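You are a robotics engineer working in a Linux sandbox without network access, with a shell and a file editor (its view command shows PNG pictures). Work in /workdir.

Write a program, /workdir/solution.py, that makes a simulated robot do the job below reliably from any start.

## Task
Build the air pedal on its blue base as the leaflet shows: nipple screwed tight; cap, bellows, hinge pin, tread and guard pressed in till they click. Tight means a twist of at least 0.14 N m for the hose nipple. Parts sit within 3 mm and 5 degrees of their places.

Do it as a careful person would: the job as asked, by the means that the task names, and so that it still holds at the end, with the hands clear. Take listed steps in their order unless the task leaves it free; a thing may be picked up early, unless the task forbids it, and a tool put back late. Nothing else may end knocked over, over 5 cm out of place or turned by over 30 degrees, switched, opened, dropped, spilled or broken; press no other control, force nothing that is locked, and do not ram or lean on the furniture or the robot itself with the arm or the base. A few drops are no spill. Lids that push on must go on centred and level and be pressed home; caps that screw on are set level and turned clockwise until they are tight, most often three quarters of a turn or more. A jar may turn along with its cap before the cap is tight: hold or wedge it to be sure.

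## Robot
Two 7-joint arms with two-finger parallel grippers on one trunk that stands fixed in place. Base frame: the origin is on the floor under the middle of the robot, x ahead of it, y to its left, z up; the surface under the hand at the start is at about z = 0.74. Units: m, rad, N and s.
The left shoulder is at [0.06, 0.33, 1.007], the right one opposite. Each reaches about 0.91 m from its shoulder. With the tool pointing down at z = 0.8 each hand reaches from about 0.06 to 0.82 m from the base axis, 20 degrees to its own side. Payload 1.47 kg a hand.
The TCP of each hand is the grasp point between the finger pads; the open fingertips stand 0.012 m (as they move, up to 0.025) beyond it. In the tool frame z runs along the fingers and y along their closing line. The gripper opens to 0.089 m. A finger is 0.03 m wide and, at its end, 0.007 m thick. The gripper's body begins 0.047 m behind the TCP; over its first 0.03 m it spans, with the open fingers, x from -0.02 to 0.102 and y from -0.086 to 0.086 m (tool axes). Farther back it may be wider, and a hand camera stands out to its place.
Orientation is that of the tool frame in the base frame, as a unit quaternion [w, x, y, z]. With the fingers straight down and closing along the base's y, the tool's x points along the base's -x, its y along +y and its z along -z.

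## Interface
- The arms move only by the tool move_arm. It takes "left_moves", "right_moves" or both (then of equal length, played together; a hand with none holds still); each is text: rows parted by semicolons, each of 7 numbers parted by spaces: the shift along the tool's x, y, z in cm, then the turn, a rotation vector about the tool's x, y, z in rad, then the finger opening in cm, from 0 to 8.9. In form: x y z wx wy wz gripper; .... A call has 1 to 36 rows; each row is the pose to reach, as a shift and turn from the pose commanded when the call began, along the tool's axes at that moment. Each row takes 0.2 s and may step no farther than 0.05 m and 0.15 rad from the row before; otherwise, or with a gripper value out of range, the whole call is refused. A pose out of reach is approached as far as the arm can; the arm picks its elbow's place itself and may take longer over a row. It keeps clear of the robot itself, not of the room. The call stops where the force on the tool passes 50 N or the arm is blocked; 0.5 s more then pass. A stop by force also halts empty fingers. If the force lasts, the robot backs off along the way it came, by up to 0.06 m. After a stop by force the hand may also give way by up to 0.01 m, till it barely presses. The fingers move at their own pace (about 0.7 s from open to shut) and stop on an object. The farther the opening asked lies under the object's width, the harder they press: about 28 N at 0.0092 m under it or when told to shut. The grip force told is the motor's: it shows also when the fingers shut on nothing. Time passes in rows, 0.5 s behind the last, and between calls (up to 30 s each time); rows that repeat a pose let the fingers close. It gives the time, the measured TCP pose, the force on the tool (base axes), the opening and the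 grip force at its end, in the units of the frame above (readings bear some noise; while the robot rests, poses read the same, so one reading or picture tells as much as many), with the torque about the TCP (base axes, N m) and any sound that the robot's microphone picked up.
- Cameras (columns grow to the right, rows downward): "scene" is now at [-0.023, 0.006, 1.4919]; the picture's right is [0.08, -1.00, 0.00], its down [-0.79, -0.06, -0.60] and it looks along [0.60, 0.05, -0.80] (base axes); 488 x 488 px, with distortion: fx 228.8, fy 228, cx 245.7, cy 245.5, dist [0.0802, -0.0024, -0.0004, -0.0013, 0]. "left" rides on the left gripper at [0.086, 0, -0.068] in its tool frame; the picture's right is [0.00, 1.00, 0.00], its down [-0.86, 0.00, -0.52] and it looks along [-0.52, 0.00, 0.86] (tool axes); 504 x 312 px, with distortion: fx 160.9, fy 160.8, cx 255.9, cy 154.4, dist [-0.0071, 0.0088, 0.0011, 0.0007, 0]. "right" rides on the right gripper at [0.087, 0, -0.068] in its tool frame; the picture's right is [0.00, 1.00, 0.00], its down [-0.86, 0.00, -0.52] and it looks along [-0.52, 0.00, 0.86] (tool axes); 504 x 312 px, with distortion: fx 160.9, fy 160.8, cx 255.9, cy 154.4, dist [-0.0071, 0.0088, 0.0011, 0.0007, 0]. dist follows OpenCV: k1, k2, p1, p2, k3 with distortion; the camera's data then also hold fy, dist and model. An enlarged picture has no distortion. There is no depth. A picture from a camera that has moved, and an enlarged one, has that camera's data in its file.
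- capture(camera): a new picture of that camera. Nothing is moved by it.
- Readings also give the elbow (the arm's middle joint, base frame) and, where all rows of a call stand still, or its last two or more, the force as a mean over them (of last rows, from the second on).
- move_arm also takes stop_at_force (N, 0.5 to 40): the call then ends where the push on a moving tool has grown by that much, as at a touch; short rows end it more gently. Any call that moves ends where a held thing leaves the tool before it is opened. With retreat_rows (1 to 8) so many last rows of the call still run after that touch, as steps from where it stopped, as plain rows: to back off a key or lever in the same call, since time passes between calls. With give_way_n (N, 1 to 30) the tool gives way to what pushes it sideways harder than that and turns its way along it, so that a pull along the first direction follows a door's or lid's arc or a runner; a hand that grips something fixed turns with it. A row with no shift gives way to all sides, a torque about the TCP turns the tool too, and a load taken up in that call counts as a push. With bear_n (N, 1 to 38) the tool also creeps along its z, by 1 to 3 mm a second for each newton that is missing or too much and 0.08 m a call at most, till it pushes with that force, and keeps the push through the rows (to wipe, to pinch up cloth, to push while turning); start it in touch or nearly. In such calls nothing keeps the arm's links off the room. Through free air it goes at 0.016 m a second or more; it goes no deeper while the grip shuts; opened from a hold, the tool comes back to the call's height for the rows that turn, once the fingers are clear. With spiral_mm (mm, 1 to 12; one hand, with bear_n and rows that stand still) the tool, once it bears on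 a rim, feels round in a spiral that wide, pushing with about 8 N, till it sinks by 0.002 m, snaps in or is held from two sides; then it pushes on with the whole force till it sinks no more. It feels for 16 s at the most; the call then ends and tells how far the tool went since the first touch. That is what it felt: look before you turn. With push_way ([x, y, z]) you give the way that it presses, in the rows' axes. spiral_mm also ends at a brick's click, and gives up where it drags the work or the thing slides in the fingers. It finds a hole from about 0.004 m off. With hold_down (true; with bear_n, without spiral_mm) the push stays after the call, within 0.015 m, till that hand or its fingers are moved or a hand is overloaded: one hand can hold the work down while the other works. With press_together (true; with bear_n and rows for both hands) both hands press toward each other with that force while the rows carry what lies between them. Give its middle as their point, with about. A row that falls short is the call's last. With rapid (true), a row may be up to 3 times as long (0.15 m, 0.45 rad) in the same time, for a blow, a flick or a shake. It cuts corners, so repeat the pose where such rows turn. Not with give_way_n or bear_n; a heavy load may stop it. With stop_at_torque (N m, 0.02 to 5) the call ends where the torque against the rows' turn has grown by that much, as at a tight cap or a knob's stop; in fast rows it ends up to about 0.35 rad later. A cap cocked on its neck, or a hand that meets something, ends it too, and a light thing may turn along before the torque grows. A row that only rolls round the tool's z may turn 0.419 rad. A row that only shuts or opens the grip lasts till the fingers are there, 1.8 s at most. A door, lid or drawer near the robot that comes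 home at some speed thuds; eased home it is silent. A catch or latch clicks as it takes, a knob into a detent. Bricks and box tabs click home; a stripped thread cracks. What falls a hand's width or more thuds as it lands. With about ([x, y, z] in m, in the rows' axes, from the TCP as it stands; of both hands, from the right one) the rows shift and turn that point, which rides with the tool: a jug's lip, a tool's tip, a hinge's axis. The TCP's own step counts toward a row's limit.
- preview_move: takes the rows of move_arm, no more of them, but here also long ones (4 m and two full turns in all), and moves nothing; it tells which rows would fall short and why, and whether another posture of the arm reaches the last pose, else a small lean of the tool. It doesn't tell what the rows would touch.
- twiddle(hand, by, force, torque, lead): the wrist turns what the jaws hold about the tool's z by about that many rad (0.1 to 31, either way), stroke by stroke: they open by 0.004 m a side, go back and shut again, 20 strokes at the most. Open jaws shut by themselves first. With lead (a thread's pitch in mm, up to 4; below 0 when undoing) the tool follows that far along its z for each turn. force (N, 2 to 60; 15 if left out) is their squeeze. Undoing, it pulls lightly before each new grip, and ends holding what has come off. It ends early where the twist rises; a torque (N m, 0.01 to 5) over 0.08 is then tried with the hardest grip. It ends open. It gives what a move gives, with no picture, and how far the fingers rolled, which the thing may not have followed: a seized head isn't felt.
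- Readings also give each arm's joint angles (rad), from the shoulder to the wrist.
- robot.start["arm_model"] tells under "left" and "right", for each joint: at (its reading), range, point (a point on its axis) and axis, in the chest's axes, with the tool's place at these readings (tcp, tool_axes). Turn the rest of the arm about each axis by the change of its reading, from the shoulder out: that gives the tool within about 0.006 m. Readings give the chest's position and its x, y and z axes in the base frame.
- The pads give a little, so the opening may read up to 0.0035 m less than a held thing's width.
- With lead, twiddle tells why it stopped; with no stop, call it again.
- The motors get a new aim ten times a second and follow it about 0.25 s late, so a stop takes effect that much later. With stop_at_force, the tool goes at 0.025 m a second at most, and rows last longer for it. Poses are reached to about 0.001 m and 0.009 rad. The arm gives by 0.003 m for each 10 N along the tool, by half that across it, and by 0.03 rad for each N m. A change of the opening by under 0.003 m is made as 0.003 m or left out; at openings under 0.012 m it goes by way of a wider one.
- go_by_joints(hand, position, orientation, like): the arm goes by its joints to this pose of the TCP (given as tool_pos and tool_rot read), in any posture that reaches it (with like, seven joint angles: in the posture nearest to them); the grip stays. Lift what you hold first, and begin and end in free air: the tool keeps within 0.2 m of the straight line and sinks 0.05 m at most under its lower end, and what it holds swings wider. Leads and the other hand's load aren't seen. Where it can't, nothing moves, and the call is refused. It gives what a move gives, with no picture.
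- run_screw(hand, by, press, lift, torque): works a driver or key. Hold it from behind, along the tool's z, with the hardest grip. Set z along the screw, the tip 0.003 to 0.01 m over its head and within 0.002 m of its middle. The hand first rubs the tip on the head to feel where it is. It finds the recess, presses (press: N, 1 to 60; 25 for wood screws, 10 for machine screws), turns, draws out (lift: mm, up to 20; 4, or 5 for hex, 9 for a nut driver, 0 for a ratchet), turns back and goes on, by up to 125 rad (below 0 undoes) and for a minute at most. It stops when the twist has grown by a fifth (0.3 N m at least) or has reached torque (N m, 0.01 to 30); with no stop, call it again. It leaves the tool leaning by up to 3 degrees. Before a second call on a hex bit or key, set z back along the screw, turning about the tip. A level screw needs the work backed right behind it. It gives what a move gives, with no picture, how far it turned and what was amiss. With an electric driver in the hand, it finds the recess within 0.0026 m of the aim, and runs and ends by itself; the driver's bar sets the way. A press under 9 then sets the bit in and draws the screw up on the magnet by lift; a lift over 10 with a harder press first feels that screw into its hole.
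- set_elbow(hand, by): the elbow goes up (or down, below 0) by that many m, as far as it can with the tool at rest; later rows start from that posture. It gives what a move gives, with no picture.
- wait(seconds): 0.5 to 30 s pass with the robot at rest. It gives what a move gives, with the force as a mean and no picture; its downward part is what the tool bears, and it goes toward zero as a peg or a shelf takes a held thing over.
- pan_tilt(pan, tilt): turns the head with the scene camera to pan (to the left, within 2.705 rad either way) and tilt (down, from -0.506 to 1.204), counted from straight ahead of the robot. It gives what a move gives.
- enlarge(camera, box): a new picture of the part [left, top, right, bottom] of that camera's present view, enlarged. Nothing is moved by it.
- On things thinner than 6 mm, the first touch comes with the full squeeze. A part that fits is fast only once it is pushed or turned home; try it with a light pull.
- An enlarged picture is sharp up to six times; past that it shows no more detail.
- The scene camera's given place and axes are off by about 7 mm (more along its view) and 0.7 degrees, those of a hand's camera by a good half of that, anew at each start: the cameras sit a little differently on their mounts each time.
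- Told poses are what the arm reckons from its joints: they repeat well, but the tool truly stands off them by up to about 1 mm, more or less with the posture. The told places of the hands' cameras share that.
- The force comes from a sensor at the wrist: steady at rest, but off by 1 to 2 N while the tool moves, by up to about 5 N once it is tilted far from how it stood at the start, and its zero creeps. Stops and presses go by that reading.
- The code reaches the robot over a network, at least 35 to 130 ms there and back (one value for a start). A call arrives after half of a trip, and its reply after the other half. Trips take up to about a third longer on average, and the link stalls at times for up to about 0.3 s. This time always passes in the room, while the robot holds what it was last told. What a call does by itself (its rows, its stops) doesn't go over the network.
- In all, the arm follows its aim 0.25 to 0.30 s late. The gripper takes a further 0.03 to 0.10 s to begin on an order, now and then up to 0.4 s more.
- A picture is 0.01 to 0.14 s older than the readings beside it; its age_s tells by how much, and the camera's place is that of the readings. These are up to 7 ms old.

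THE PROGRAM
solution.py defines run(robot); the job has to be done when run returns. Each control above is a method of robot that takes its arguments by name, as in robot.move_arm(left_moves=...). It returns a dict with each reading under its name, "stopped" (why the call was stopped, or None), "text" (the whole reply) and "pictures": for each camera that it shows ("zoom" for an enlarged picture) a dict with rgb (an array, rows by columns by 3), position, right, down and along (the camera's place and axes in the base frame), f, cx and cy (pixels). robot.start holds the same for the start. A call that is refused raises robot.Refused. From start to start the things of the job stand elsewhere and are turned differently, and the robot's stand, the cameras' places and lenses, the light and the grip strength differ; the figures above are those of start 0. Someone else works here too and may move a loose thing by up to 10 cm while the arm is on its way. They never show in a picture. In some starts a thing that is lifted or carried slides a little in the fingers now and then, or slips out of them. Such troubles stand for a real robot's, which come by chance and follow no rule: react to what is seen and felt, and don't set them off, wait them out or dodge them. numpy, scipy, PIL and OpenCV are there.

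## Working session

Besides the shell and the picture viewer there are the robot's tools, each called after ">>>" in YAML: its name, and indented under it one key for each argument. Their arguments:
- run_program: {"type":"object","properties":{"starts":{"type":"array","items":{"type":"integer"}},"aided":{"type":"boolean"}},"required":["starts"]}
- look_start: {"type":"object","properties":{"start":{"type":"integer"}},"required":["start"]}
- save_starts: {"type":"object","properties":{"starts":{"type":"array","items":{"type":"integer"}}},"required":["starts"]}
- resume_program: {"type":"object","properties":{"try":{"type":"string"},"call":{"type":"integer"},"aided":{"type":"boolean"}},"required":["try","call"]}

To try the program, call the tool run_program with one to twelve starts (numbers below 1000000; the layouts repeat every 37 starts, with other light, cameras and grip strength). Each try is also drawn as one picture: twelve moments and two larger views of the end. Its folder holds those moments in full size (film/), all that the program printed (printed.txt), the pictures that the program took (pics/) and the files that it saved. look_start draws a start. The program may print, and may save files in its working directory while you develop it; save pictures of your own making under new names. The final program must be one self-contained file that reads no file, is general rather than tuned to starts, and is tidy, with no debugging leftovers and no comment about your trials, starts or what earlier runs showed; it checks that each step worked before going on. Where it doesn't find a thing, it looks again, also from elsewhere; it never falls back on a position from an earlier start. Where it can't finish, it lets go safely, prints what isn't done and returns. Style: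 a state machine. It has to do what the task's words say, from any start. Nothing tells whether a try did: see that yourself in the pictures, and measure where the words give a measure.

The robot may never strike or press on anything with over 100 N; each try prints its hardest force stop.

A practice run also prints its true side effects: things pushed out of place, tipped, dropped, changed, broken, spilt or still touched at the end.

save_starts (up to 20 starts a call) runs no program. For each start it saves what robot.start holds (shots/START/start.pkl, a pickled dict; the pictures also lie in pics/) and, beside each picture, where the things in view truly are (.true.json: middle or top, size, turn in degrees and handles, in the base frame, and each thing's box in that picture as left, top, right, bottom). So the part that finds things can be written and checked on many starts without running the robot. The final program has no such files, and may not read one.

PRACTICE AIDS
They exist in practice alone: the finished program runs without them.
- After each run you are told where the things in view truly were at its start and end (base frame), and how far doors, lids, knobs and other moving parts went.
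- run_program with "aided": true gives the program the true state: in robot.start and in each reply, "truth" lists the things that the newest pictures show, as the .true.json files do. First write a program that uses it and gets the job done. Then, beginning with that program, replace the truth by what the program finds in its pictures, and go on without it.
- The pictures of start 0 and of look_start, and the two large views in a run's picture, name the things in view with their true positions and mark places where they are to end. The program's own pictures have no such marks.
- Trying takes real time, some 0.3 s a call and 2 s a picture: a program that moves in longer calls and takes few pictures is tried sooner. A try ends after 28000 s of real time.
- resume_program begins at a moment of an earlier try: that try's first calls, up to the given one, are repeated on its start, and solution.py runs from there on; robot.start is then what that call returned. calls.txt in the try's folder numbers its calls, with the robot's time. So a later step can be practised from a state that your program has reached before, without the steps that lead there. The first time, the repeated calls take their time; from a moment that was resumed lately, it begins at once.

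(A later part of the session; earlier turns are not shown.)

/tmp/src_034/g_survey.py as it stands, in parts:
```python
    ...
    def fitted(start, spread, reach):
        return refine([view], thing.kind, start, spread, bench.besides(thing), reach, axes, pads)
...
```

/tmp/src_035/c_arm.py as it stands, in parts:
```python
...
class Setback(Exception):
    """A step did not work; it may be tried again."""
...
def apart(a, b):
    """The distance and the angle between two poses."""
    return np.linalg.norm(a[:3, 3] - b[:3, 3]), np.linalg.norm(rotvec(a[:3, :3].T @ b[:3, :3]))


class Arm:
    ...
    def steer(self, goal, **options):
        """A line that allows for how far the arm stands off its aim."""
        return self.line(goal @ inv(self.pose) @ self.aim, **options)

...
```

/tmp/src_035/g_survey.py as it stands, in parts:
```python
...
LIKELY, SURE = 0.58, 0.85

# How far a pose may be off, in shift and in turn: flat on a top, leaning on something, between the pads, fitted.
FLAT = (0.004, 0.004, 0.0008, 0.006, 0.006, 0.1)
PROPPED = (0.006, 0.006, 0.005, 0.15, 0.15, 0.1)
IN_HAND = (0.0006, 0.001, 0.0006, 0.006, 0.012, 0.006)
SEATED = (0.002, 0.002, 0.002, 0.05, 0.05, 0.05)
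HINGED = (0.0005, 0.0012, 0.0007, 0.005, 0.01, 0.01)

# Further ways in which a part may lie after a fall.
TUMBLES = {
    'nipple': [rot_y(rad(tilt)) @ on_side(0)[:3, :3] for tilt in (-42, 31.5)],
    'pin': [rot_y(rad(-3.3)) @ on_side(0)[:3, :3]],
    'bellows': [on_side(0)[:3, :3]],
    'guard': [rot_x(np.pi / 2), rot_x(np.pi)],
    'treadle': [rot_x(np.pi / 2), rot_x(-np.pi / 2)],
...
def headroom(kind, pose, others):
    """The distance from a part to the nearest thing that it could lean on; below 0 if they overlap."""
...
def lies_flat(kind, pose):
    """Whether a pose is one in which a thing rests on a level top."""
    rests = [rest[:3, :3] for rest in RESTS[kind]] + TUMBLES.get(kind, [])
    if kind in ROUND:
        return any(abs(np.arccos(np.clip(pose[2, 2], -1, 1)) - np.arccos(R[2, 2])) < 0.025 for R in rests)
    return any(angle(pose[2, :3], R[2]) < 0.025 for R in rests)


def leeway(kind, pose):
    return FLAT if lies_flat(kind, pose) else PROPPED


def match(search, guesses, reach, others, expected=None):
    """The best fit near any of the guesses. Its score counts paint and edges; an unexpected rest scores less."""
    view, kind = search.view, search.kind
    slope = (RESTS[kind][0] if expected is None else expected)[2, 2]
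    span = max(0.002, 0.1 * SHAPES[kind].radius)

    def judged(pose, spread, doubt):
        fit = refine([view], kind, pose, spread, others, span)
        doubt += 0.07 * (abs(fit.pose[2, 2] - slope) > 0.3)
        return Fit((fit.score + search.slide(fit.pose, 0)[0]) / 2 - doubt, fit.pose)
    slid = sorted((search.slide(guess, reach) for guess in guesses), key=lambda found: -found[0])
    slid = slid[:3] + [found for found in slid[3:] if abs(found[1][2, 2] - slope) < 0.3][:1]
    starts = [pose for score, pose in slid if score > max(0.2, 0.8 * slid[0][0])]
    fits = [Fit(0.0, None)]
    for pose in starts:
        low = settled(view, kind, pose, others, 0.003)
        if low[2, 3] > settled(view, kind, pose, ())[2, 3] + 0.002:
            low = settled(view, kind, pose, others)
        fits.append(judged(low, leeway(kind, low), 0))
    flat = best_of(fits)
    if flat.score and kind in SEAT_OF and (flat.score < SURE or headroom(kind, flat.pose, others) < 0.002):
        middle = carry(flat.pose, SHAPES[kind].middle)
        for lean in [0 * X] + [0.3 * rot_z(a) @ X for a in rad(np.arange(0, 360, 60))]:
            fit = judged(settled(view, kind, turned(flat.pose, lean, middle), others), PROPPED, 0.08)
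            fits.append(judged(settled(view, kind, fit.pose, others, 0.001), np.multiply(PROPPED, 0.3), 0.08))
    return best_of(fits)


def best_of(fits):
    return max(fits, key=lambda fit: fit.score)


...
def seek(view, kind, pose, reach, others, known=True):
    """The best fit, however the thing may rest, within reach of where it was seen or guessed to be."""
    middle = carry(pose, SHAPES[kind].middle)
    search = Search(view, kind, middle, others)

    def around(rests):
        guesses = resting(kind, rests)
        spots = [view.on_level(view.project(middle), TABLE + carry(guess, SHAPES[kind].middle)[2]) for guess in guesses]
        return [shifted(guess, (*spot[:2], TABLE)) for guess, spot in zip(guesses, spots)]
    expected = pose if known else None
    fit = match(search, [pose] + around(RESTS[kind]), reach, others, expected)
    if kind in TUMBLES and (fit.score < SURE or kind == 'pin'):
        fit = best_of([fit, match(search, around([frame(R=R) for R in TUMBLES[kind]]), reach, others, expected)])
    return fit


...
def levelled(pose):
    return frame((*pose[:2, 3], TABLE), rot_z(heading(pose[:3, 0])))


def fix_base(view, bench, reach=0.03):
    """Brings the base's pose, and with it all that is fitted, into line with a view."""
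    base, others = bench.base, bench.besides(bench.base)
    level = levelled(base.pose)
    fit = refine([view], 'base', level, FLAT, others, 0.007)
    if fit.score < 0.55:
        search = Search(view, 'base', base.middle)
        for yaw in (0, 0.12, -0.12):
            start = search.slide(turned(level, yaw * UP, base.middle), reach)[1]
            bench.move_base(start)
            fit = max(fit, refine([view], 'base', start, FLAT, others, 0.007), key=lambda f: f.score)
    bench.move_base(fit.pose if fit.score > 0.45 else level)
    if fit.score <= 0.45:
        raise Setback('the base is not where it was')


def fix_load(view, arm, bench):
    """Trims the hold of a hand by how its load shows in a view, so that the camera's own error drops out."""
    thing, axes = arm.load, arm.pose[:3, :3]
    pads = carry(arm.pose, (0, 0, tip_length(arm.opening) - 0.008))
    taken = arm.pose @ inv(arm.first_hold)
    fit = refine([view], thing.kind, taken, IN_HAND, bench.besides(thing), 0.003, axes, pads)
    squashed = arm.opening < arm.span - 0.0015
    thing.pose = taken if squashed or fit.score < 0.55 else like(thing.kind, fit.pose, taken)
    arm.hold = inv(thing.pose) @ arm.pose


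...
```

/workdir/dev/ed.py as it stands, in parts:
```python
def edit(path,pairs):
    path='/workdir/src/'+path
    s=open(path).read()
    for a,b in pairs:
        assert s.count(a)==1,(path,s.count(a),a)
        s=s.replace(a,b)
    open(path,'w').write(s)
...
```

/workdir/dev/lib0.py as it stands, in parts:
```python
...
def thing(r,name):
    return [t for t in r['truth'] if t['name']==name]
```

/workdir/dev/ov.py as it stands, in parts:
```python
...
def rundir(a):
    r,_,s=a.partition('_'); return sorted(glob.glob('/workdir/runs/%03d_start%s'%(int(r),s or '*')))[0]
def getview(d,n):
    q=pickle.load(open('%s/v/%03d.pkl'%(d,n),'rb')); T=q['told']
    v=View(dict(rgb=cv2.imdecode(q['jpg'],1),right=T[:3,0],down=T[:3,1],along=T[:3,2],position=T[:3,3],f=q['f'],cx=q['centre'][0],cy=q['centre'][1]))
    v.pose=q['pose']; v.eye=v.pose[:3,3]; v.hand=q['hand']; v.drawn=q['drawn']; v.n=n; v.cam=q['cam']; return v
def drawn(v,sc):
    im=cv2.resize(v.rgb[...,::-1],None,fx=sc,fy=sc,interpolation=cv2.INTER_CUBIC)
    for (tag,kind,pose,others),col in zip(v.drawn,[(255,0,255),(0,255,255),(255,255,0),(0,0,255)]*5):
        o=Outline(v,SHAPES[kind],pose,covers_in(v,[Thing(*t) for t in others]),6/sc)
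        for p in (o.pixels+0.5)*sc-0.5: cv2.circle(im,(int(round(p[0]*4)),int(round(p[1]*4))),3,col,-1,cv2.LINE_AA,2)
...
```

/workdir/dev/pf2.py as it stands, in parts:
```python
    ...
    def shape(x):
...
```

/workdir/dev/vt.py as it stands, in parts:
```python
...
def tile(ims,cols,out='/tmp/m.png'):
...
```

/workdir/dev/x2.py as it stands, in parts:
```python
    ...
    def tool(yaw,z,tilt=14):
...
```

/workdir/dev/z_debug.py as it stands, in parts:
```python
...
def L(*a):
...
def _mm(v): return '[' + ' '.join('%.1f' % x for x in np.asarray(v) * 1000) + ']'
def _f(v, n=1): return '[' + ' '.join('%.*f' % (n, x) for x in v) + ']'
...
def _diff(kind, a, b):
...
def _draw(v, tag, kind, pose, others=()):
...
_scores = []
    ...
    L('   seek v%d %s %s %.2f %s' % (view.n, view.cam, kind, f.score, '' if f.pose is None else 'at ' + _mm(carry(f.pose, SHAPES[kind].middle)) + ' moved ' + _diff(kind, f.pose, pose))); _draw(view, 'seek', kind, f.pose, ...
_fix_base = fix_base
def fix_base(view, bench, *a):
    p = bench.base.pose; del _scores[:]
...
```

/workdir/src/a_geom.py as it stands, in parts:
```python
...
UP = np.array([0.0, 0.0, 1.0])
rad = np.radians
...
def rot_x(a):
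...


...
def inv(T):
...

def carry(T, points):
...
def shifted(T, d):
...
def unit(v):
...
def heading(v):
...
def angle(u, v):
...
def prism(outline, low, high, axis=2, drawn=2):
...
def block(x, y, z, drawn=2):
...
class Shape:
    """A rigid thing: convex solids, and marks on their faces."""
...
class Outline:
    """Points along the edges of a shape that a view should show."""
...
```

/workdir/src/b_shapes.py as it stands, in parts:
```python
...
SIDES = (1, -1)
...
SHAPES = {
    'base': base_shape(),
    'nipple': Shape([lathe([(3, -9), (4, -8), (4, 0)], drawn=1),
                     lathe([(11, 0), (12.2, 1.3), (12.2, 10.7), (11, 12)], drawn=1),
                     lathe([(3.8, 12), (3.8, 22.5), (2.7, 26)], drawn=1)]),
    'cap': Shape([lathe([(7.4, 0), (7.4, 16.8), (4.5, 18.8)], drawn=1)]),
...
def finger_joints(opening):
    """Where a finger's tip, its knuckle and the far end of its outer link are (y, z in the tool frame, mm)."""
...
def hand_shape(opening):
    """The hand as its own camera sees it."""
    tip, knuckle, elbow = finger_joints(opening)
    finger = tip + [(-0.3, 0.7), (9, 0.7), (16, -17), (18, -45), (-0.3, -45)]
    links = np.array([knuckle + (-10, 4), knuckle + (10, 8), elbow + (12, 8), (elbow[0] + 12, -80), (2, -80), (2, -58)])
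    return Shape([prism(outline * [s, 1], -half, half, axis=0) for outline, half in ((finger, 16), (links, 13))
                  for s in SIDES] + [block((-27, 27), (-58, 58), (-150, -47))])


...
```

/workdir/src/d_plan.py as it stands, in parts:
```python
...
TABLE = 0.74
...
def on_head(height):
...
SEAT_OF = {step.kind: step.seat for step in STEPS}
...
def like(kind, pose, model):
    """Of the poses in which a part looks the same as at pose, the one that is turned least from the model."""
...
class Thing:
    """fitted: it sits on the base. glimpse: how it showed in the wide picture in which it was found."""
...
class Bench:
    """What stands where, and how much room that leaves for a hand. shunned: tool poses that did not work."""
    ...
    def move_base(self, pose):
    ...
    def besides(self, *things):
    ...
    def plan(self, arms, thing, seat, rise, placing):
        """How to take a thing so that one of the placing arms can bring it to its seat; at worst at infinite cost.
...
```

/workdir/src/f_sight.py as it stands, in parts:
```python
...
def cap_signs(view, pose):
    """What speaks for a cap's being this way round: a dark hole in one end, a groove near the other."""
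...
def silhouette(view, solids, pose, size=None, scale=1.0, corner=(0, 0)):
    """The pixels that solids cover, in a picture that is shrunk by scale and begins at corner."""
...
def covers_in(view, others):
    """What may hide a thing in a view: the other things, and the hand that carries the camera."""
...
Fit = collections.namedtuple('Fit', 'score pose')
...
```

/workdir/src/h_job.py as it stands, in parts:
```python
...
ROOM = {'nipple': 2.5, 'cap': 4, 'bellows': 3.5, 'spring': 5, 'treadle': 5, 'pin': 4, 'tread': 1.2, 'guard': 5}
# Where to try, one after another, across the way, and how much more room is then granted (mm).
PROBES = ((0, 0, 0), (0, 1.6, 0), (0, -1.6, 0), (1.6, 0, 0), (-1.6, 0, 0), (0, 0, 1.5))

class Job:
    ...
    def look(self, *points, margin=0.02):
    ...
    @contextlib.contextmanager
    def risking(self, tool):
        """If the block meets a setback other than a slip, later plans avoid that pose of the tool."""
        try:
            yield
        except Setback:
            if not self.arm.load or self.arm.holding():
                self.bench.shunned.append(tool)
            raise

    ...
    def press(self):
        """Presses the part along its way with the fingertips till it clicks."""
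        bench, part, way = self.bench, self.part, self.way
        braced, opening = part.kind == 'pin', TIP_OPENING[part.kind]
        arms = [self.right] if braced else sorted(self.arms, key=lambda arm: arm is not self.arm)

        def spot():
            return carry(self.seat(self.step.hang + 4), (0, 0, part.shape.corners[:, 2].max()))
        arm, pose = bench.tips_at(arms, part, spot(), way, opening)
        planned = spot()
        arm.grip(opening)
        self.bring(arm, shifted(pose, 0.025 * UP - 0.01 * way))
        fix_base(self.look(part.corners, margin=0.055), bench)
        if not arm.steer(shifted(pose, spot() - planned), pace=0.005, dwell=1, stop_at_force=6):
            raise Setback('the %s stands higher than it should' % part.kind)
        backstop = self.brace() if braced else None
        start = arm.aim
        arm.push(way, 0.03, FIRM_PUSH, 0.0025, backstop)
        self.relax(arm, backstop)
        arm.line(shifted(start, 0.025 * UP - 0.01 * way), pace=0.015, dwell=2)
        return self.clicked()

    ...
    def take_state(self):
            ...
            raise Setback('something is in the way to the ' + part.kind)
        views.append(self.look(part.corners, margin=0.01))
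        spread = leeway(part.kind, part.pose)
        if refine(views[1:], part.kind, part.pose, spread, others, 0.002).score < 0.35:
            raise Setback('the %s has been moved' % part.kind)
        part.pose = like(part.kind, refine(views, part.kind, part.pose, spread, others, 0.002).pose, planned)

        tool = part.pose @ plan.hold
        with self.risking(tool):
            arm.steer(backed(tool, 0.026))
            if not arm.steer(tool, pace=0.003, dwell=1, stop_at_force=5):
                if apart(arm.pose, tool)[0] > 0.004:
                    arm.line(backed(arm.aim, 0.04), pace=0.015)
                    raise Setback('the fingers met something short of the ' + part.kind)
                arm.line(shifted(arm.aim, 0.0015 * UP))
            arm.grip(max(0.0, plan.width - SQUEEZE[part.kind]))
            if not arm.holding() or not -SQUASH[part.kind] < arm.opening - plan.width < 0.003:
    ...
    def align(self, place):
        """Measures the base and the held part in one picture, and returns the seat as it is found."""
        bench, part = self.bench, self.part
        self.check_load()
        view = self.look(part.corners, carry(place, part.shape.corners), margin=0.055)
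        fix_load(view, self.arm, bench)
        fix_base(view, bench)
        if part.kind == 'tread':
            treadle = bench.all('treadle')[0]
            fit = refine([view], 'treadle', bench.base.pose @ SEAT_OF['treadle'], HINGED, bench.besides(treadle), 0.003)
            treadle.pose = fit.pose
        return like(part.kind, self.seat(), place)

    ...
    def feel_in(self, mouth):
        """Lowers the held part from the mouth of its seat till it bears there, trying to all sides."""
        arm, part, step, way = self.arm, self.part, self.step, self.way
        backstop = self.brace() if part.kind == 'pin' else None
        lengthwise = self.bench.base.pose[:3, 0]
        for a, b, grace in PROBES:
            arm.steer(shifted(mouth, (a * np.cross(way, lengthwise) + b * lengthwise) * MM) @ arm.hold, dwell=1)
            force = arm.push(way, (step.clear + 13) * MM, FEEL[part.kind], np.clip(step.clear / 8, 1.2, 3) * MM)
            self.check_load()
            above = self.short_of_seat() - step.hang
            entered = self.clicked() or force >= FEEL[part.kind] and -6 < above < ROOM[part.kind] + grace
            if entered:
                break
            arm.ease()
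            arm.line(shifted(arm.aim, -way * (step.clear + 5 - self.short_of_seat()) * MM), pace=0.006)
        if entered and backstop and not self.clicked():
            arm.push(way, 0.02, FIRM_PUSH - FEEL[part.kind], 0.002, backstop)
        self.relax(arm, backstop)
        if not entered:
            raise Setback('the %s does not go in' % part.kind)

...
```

View /tmp/m.png

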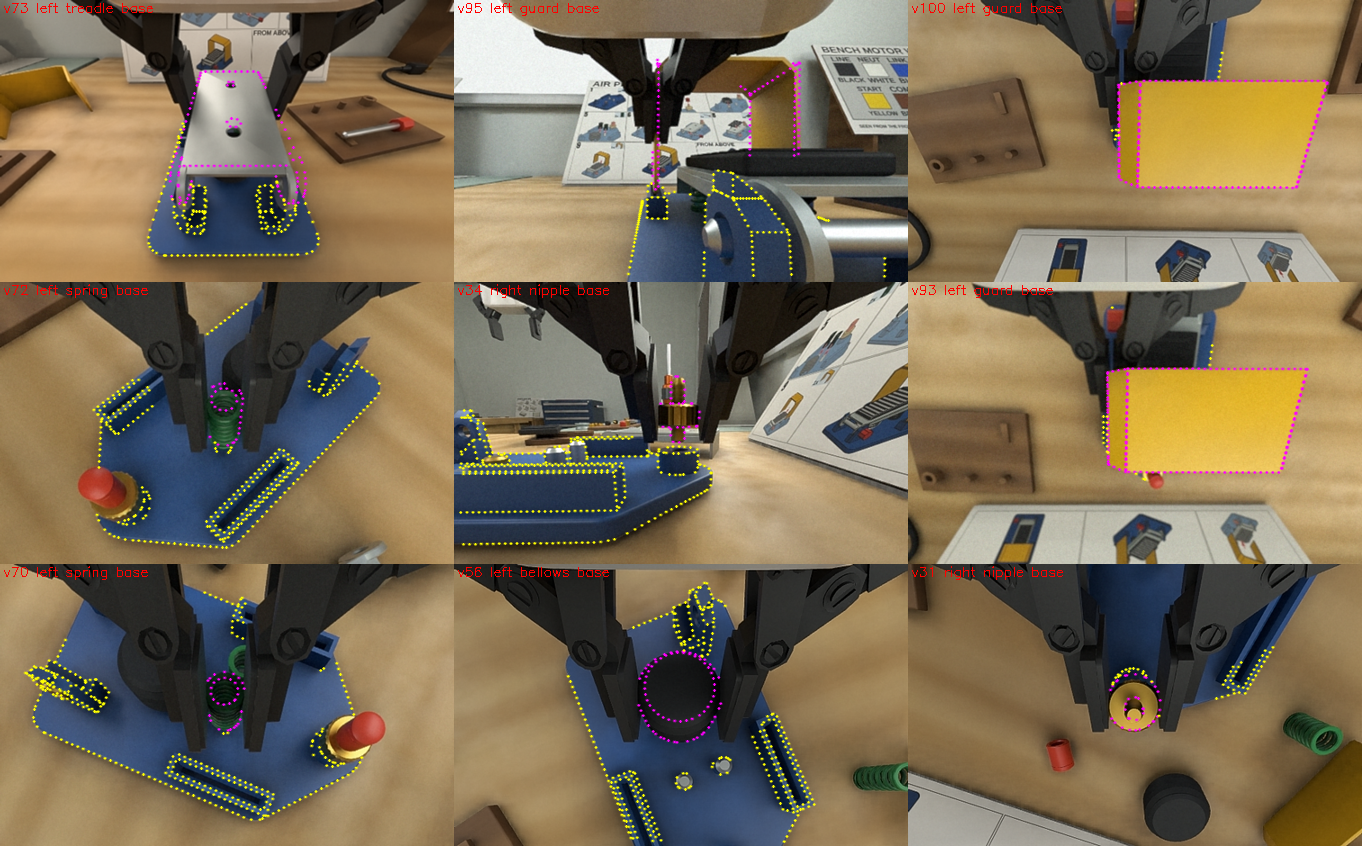

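```bash
cd /workdir; cat > /tmp/hs.py <<'E'
import sys; sys.argv=sys.argv[:1]
exec(open('/workdir/dev/ov.py').read())
def hs(opening):
    tip, knuckle, elbow = finger_joints(opening)
    finger = tip + [(-0.3, 0.7), (9, 0.7), (16, -17), (18, -45), (-0.3, -45)]
    links = np.array([knuckle + (-8, 8), knuckle + (8, 8), elbow + (4, -2), (elbow[0], -80), (2, -80), (2, -55)])
    return Shape([prism(outline * [s, 1], -half, half, axis=0) for outline, half in ((finger, 16), (links, 9))
                  for s in SIDES] + [block((-22, 22), (-50, 50), (-150, -47))])
ims=[]
for r,n in (('35_33',73),('35_5',95),('35_3',100),('35_12',72),('35_10',93),('35_16',31),('35_16',56),('35_12',34),('35_5',79)):
    v=getview(rundir(r),n); im=v.rgb[...,::-1].copy()
    for s in hs(v.hand[1]).solids:
        m=silhouette(v,[s],v.hand[0]); cv2.drawContours(im,cv2.findContours(m,cv2.RETR_EXTERNAL,cv2.CHAIN_APPROX_NONE)[0],-1,(255,0,255),1)
    ims.append(im[::-1,::-1].copy())
tile(ims,3)
E
python3 /tmp/hs.py
```

```text
(no output)
```

View /tmp/m.png

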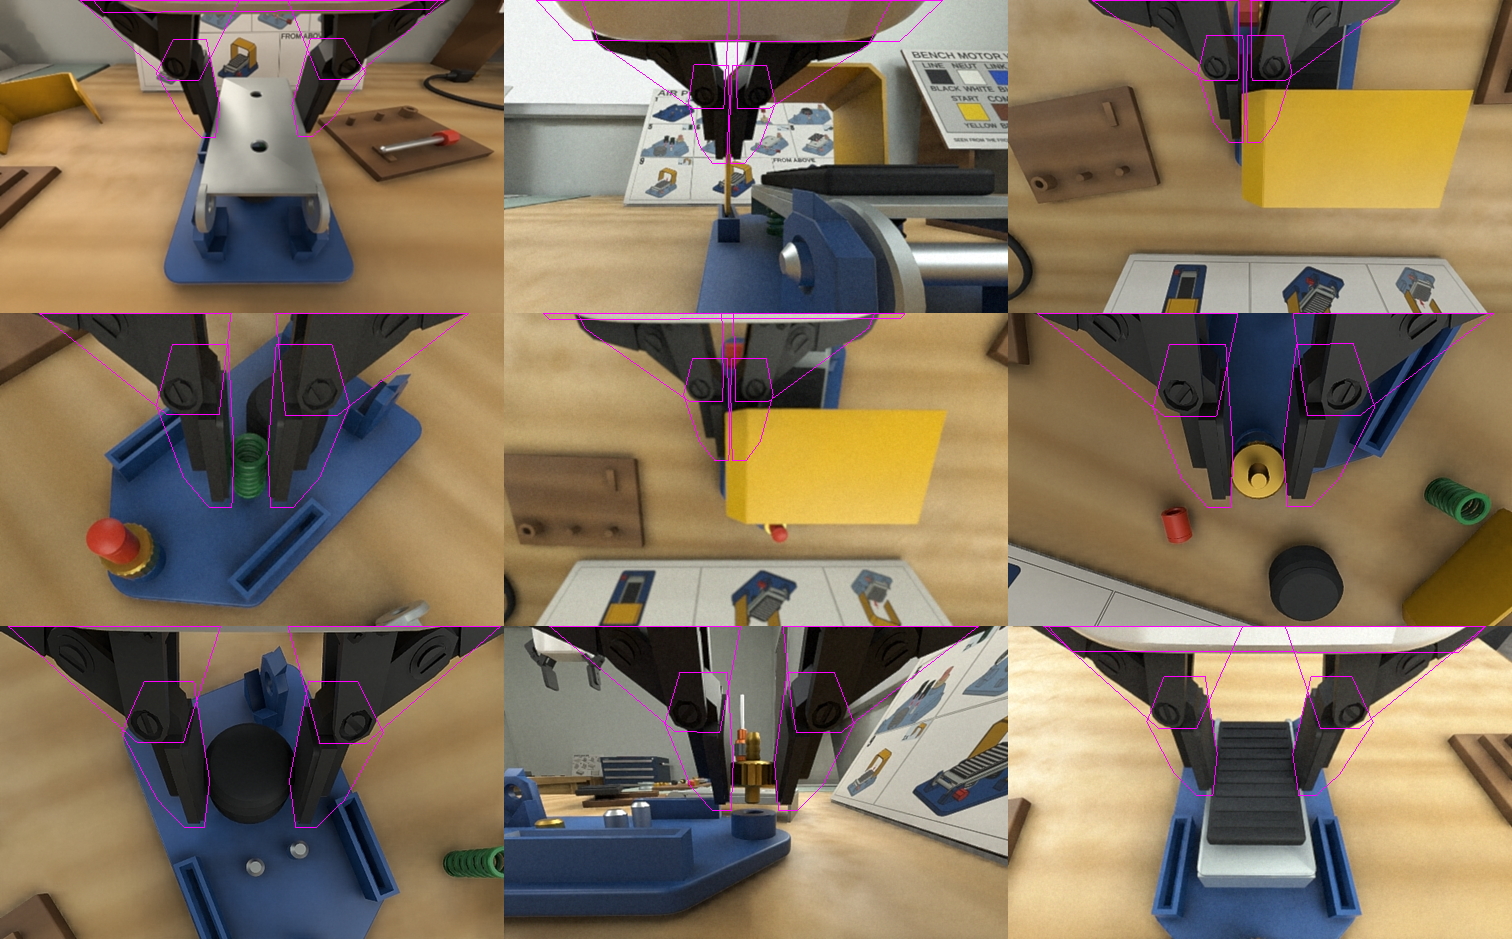

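```bash
cd /workdir; cat > /tmp/e2.py <<'E'
import sys; sys.path.insert(0,'/workdir/dev')
from ed import *
edit('b_shapes.py',[
("links = np.array([knuckle + (-10, 4), knuckle + (10, 8), elbow + (12, 8), (elbow[0] + 12, -80), (2, -80), (2, -58)])",
 "links = np.array([knuckle + (-8, 8), knuckle + (8, 8), elbow + (4, -2), (elbow[0], -80), (4, -80), (4, -55)])"),
("(links, 13))","(links, 9))"),("block((-27, 27), (-58, 58), (-150, -47))","block((-22, 22), (-50, 50), (-150, -47))")])
edit('g_survey.py',[
('''# How far a pose may be off, in shift and in turn: flat on a top, leaning on something, between the pads, fitted.
''','''# How far a pose may be off, in shift and in turn. That between the pads is given in the tool's axes.
'''),
('''IN_HAND = (0.0006, 0.001, 0.0006, 0.006, 0.012, 0.006)
''','''IN_HAND = (0.0006, 0.001, 0.0006, 0.006, 0.012, 0.006)
SLID = (0.0012, 0.0012, 0.003, 0.05, 0.05, 0.05)
KNOWN = (0.0012, 0.0012, 0.001, 0.004, 0.004, 0.012)
'''),
("""    'bellows': [on_side""","""    'cap': [rot_x(np.pi)],
    'bellows': [on_side"""),
('''    return FLAT if lies_flat(kind, pose) else PROPPED
''','''    raised = kind == 'tread' and pose[2, 3] > TABLE + 0.002
    return FLAT if lies_flat(kind, pose) and not raised else PROPPED
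'''),
('''        doubt += 0.07 * (abs(fit.pose[2, 2] - slope) > 0.3)
''','''        doubt += 0.07 * (abs(fit.pose[2, 2] - slope) > 0.3) - (cap_signs(view, fit.pose) if kind == 'cap' else 0)
'''),
('''    fits = [Fit(0.0, None)]
    for pose in starts:
''','''    fits = [Fit(0.0, None)]
    for pose in starts + [pose @ on_head(17.5) for pose in starts[:2] if kind == 'cap']:
'''),
('''    if flat.score and kind in SEAT_OF and (flat.score < SURE or headroom(kind, flat.pose, others) < 0.002):
''','''    if flat.score and kind == 'tread':
        # It may lie on its rest, level or not, and hide most of that.
        sight = view.eye - flat.pose[:3, 3]
        for rise in (0.006, 0.012):
            fit = judged(shifted(flat.pose, sight / sight[2] * (TABLE + rise - flat.pose[2, 3])), PROPPED, 0.1)
            fit = judged(fit.pose, np.multiply(PROPPED, 0.5), 0.1)
            fits += [fit] * bool(carry(fit.pose, SHAPES[kind].corners)[:, 2].min() > TABLE - 0.003)
    if flat.score and kind in SEAT_OF and (flat.score < SURE or headroom(kind, flat.pose, others) < 0.002):
'''),
('''    if kind in TUMBLES and (fit.score < SURE or kind == 'pin'):
''','''    off_its_block = kind == 'pin' and fit.score and fit.pose[2, 3] < TABLE + 0.012
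    if kind in TUMBLES and (fit.score < SURE or off_its_block):
'''),
('''    """Brings the base's pose, and with it all that is fitted, into line with a view."""''',
 '''    """Brings the base's pose, and with it all that is fitted, into line with a view of the whole base."""'''),
('''def fix_load(view, arm, bench):''','''def trim_base(view, bench):
    """Trims the base's pose by the close view of a hand, unless that shows too little of it."""
    base, others = bench.base, bench.besides(bench.base)
    if len(Outline(view, base.shape, base.pose, covers_in(view, others)).points) > 70:
        fit = refine([view], 'base', levelled(base.pose), KNOWN, others, 0.005)
        if fit.score < 0.35:
            raise Setback('the base is not where it was')
        bench.move_base(fit.pose)


def fix_load(view, arm, bench):'''),
('''    thing, axes = arm.load, arm.pose[:3, :3]
''','''    thing, others = arm.load, bench.besides(arm.load)
'''),
('''    fit = refine([view], thing.kind, taken, IN_HAND, bench.besides(thing), 0.003, axes, pads)
''','''    spread = np.multiply(IN_HAND, (1, 1, 1, 1, 3 if thing.kind == 'pin' else 1, 1))
    fit = refine([view], thing.kind, taken, spread, others, 0.003, arm.pose[:3, :3], pads)
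    if fit.score < 0.7 and angle(view.eye - pads, UP) > rad(30):
        slid = refine([view], thing.kind, shifted(taken, -0.002 * UP), SLID, others, 0.007, pivot=pads)
        fit = best_of([fit, Fit(slid.score - 0.1, slid.pose)])
'''),
('fit.score < 0.55 else like','fit.score < 0.5 else like'),
])
edit('h_job.py',[
('''# Where to try, one after another, across the way, and how much more room is then granted (mm).
PROBES = ((0, 0, 0), (0, 1.6, 0), (0, -1.6, 0), (1.6, 0, 0), (-1.6, 0, 0), (0, 0, 1.5))''',
'''# Where to try in turn, away from the camera and across its view, and how much more room is then granted (mm).
PROBES = ((0, 0, 0), (1.7, 0, 0), (-1.7, 0, 0), (0, 1.5, 0), (0, -1.5, 0), (3.4, 0, 0), (-3.4, 0, 0), (0, 0, 1.5))'''),
('''    def risking(self, tool):
        """If the block meets a setback other than a slip, later plans avoid that pose of the tool."""''',
'''    def risking(self, *tools):
        """If the block meets a setback other than a slip, later plans avoid these poses of the tool."""'''),
("self.bench.shunned.append(tool)","self.bench.shunned += tools"),
("        with self.risking(tool):","        with self.risking(tool, plan.tool):"),
('''        fix_base(self.look(part.corners, margin=0.055), bench)
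        if not arm.steer(shifted''','''        trim_base(self.look(part.corners, margin=0.055), bench)
        if not arm.steer(shifted'''),
('''        fix_base(self.look(part.corners, margin=0.055), bench)
        centre,''','''        trim_base(self.look(part.corners, margin=0.055), bench)
        centre,'''),
('''        fix_base(view, bench)
        if part.kind''','''        trim_base(view, bench)
        if part.kind'''),
('''        fix_base(view, bench)
        place = part''','''        trim_base(view, bench)
        place = part'''),
('''        lengthwise = self.bench.base.pose[:3, 0]
''','''        across = unit(np.cross(way, part.middle - (arm.pose @ self.eyes[arm].seat)[:3, 3]))
'''),
("(a * np.cross(way, lengthwise) + b * lengthwise)","(a * np.cross(across, way) + b * across)"),
])
s=open('/workdir/dev/z_debug.py').read()
s=s.replace("fix_base = fix_base\n","""_trim_base = trim_base
def trim_base(view, bench, *a):
    p = bench.base.pose; del _scores[:]
    try: _trim_base(view, bench, *a)
    finally:
        L('   base v%d %s %s at %s %.1f moved %s' % (view.n, view.cam, _f(_scores, 2), _mm(bench.base.pose[:3, 3]), np.degrees(heading(bench.base.pose[:3, 0])), _diff('base', bench.base.pose, p))); _draw(view, 'base', 'base', bench.base.pose, bench.besides(bench.base))
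""")
open('/workdir/dev/z_debug.py','w').write(s)
E
python3 /tmp/e2.py
cat > dev/rt.py <<'E'
# replays saved views: rt.py seek KIND | load | base
import sys; A=sys.argv[1:]; sys.argv=sys.argv[:1]
exec(open('/workdir/dev/ov.py').read())
import re,types
np.set_printoptions(precision=1,suppress=True)
def records(pattern,runs='035'):
    for d in sorted(glob.glob('/workdir/runs/%s_*'%runs)):
        tr=[]; fresh=False; allt={}
        for l in open(d+'/log.txt'):
            m=re.match(r'\s+~ true (\w+) \[(.*?)\] yaw (\S+) tilt (\S+)',l)
            if m:
                if not fresh: tr=[]
                fresh=True; tr.append((m.group(1),np.array(m.group(2).split(),float),float(m.group(3)),float(m.group(4))))
            elif not l.startswith('     '): fresh=False
            m=re.match(pattern,l)
            if m:
                try: v=getview(d,int(m.group(1)))
                except Exception: continue
                yield d.split('start')[1],v,m,tr
def things(others): return [Thing(*o) for o in others]
def off(kind,pose,tr):
    c=[t for t in tr if t[0]==kind]
    if not c or pose is None: return ''
    mid=carry(pose,{'tread':(0,0,0.0065),'base':(0,0,0.023)}.get(kind,SHAPES[kind].middle))*1000
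    t=min(c,key=lambda t:np.linalg.norm(t[1]-mid)); return '%s tilt %.0f/%.0f'%(mid-t[1],np.degrees(np.arccos(pose[2,2])),t[3])
ims=[]
def show(v,items):
    v.drawn=[('',k,p,o) for k,p,o in items if p is not None]; ims.append(drawn(v,0.7))
if A and A[0]=='seek':
    seen=collections.Counter()
    for s,v,m,tr in records(r'\s+seek v(\d+) (\w+) (%s) ([\d.]+)'%A[1],*A[2:]):
        seen[s]+=1
        if seen[s]>4: continue
        _,kind,pose,others=[x for x in v.drawn if x[0]=='seek'][0] if v.drawn else (0,0,None,0)
        if pose is None: continue
        t0=time.time(); f=seek(v,kind,pose,0.02,things(others),v.cam!='scene')
        if v.cam=='scene': tr=[]
        print(s,v.n,v.cam,'old %s new %.2f'%(m.group(4),f.score),'at',carry(f.pose,SHAPES[kind].middle)*1000,'turn %.0f'%np.degrees(apart(like(kind,f.pose,pose) if kind in SEAT_OF else f.pose,pose)[1]),'tilt %.0f'%np.degrees(np.arccos(f.pose[2,2])),'|',off(kind,pose,tr),'->',off(kind,f.pose,tr),'%.1fs'%(time.time()-t0),flush=True)
        show(v,[(kind,f.pose,others)])
    tile(ims[:24],5)
if A and A[0]=='load':
    for s,v,m,tr in records(r'\s+load v(\d+) (\w+) ([\d.]+)',*A[1:]):
        _,kind,pose,others=[x for x in v.drawn if x[0]=='load'][0]
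        if s=='21' and v.n>55: continue
        t=Thing(kind,pose); b=Bench(); b.things=things(others)+[t]
        arm=types.SimpleNamespace(load=t,pose=v.hand[0],opening=v.hand[1],first_hold=inv(pose)@v.hand[0],span=v.hand[1]+0.01*(kind=='bellows'))
        sc=[]; R=refine
        def refine(*a,**k): f=R(*a,**k); sc.append(round(float(f.score),2)); return f
        fix_load(v,arm,b); refine=R
        d=np.linalg.norm(carry(pose,t.shape.corners)-carry(t.pose,t.shape.corners),axis=1).max()*1000
        if d>1.5 or max(sc)<0.5 and kind!='bellows':
            print(s,v.n,kind,m.group(3),sc,'moved %.1f'%d,off(kind,pose,tr),'->',off(kind,t.pose,tr),flush=True); show(v,[(kind,t.pose,others)])
    tile(ims[:24],4)
if A and A[0]=='base':
    E=[]
    for s,v,m,tr in records(r'\s+base v(\d+) (\w+) ',*A[1:]):
        _,kind,pose,others=[x for x in v.drawn if x[0]=='base'][0]
        if v.cam=='scene': start=levelled(pose); continue
        if s=='21' and v.n>55: continue
        b=Bench(); b.base=Thing('base',pose); b.things=things(others)+[b.base]
        for t in b.things[:-1]: t.fitted=np.linalg.norm(t.middle-b.base.middle)<0.1 and not any(x[0]=='load' and np.allclose(x[2],t.pose) for x in v.drawn)
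        b.move_base(start); sc=[]; R=refine
        def refine(*a,**k): f=R(*a,**k); sc.append(round(float(f.score),2)); return f
        try: trim_base(v,b)
        except Setback: print('SETBACK',s,v.n)
        refine=R
        t=[t for t in tr if t[0]=='base']
        if t:
            e=[(p[:2,3]*1000-t[0][1][:2]) for p in (start,pose,b.base.pose)]; E.append(e)
            if np.linalg.norm(e[2])>2 or not sc or sc[0]<0.5: print(s,v.n,sc,*e,flush=True)
    E=np.array(E); print(np.percentile(np.linalg.norm(E,axis=2),[50,90,99],axis=0).round(2).tolist())
E
(python3 dev/rt.py base > /tmp/base.txt 2>&1 &) ; python3 dev/rt.py seek tread
```

```text
1 17 scene old 0.98 new 1.03 at [529.2 306.4 744.9] turn 0 tilt 0 |  ->  1.6s
1 95 left old 1.09 new 1.19 at [525.2 306.9 749.4] turn 0 tilt 10 | [-0.6  0.2 -0.4] tilt 10/10 -> [-0.7  0.2 -1.1] tilt 10/10 1.9s
10 17 scene old 0.92 new 1.20 at [638.3 191.8 748.6] turn 5 tilt 16 |  ->  1.9s
10 82 left old 1.15 new 1.19 at [634.5 190.8 751.2] turn 0 tilt 16 | [-0.8 -0.2 -0.1] tilt 15/15 -> [-1.  -0.2 -0.3] tilt 16/15 2.3s
12 19 scene old 1.00 new 1.13 at [521.6 221.7 744.9] turn 0 tilt 0 |  ->  0.8s
12 96 left old 0.96 new 1.11 at [513.  215.9 756.7] turn 1 tilt 1 | [ -0.4  -5.1 -12.8] tilt 0/0 -> [ 1.  -0.2 -0.7] tilt 1/0 0.9s
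12 100 scene old 1.00 new 1.13 at [521.6 221.7 745. ] turn 0 tilt 0 |  ->  0.9s
12 101 left old 0.96 new 1.12 at [512.9 216.  756.8] turn 1 tilt 1 | [ -0.5  -4.9 -12.7] tilt 0/0 -> [ 0.9 -0.  -0.6] tilt 1/0 0.7s
16 17 scene old 1.18 new 1.17 at [719.4 360.3 744.8] turn 0 tilt 0 |  ->  0.8s
16 88 left old 1.21 new 1.22 at [717.1 358.9 744. ] turn 0 tilt 0 | [-0.8 -0.  -0.1] tilt 0/0 -> [-0.9 -0.1 -0.4] tilt 0/0 0.7s
2 18 scene old 1.01 new 1.15 at [487.5 145.9 758.5] turn 2 tilt 19 |  ->  0.6s
2 95 right old 0.96 new 1.18 at [495.  144.2 750.2] turn 0 tilt 13 | [-5.7  3.  -2. ] tilt 13/13 -> [ 1.7  0.2 -1.3] tilt 13/13 1.8s
2 101 scene old 1.12 new 1.09 at [ 509.1 -215.3  744.7] turn 0 tilt 0 |  ->  0.6s
2 102 right old 1.22 new 1.23 at [ 511.  -214.9  743.5] turn 0 tilt 0 | [ 1.   1.9 -0.2] tilt 0/0 -> [ 1.   2.1 -0.9] tilt 0/0 0.7s
21 17 scene old 1.17 new 1.17 at [803.2  63.6 744.8] turn 0 tilt 0 |  ->  0.6s
3 17 scene old 1.10 new 1.08 at [601.2 232.1 744.7] turn 0 tilt 0 |  ->  0.7s
3 87 left old 1.21 new 1.22 at [602.7 231.4 744. ] turn 0 tilt 0 | [ 0.8  0.4 -0. ] tilt 0/0 -> [ 0.7  0.4 -0.4] tilt 0/0 0.7s
30 17 scene old 1.17 new 1.16 at [793.2  -1.6 744.8] turn 0 tilt 0 |  ->  0.7s
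30 76 right old 1.22 new 1.23 at [792.6  -3.  744.5] turn 0 tilt 0 | [0.6 0.  0.3] tilt 0/0 -> [ 0.6 -0.   0.1] tilt 0/0 0.8s
30 79 scene old 1.16 new 1.14 at [793.2  -1.6 744.8] turn 0 tilt 0 |  ->  0.7s
30 80 right old 1.22 new 1.23 at [792.6  -3.  744.6] turn 0 tilt 0 | [0.6 0.  0.4] tilt 0/0 -> [ 0.6 -0.   0.2] tilt 0/0 0.7s
33 17 scene old 1.15 new 1.12 at [379.9 250.9 744.7] turn 0 tilt 0 |  ->  0.8s
33 83 right old 1.23 new 1.24 at [380.1 249.9 744.4] turn 0 tilt 0 | [-0.8 -1.1  0.3] tilt 0/0 -> [-0.9 -1.1 -0. ] tilt 0/0 0.7s
36 20 scene old 0.88 new 1.13 at [602.8 254.8 747.4] turn 11 tilt 11 |  ->  1.8s
36 80 left old 1.14 new 1.20 at [598.1 251.5 749.9] turn 2 tilt 11 | [-1.9  1.8 -1.2] tilt 12/11 -> [-1.   0.8 -0.6] tilt 11/11 2.0s
36 81 left old 1.19 new 1.20 at [597.6 251.8 749.6] turn 0 tilt 11 | [-1.4  1.1 -0.5] tilt 11/11 -> [-1.6  1.  -0.8] tilt 11/11 2.5s
5 17 scene old 1.12 new 1.08 at [418.3 117.6 746.3] turn 4 tilt 4 |  ->  0.7s
5 76 left old 1.21 new 1.23 at [421.4 120.8 743.7] turn 0 tilt 0 | [-0.6  1.5 -0. ] tilt 0/0 -> [-0.6  1.9 -0.7] tilt 0/0 0.8s
5 83 scene old 1.16 new 1.12 at [ 476.3 -174.   744.7] turn 0 tilt 0 |  ->  0.8s
5 84 left old 1.22 new 1.23 at [ 474.1 -173.6  743.8] turn 0 tilt 0 | [-0.7 -0.6  0. ] tilt 0/0 -> [-0.9 -0.6 -0.6] tilt 0/0 0.9s
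8 17 scene old 1.10 new 1.12 at [487.6 168.1 747.4] turn 3 tilt 3 |  ->  0.7s
8 77 left old 1.23 new 1.24 at [489.3 167.4 743.8] turn 0 tilt 0 | [-0.5  0.3 -0.2] tilt 0/0 -> [-0.7  0.4 -0.6] tilt 0/0 0.8s
```

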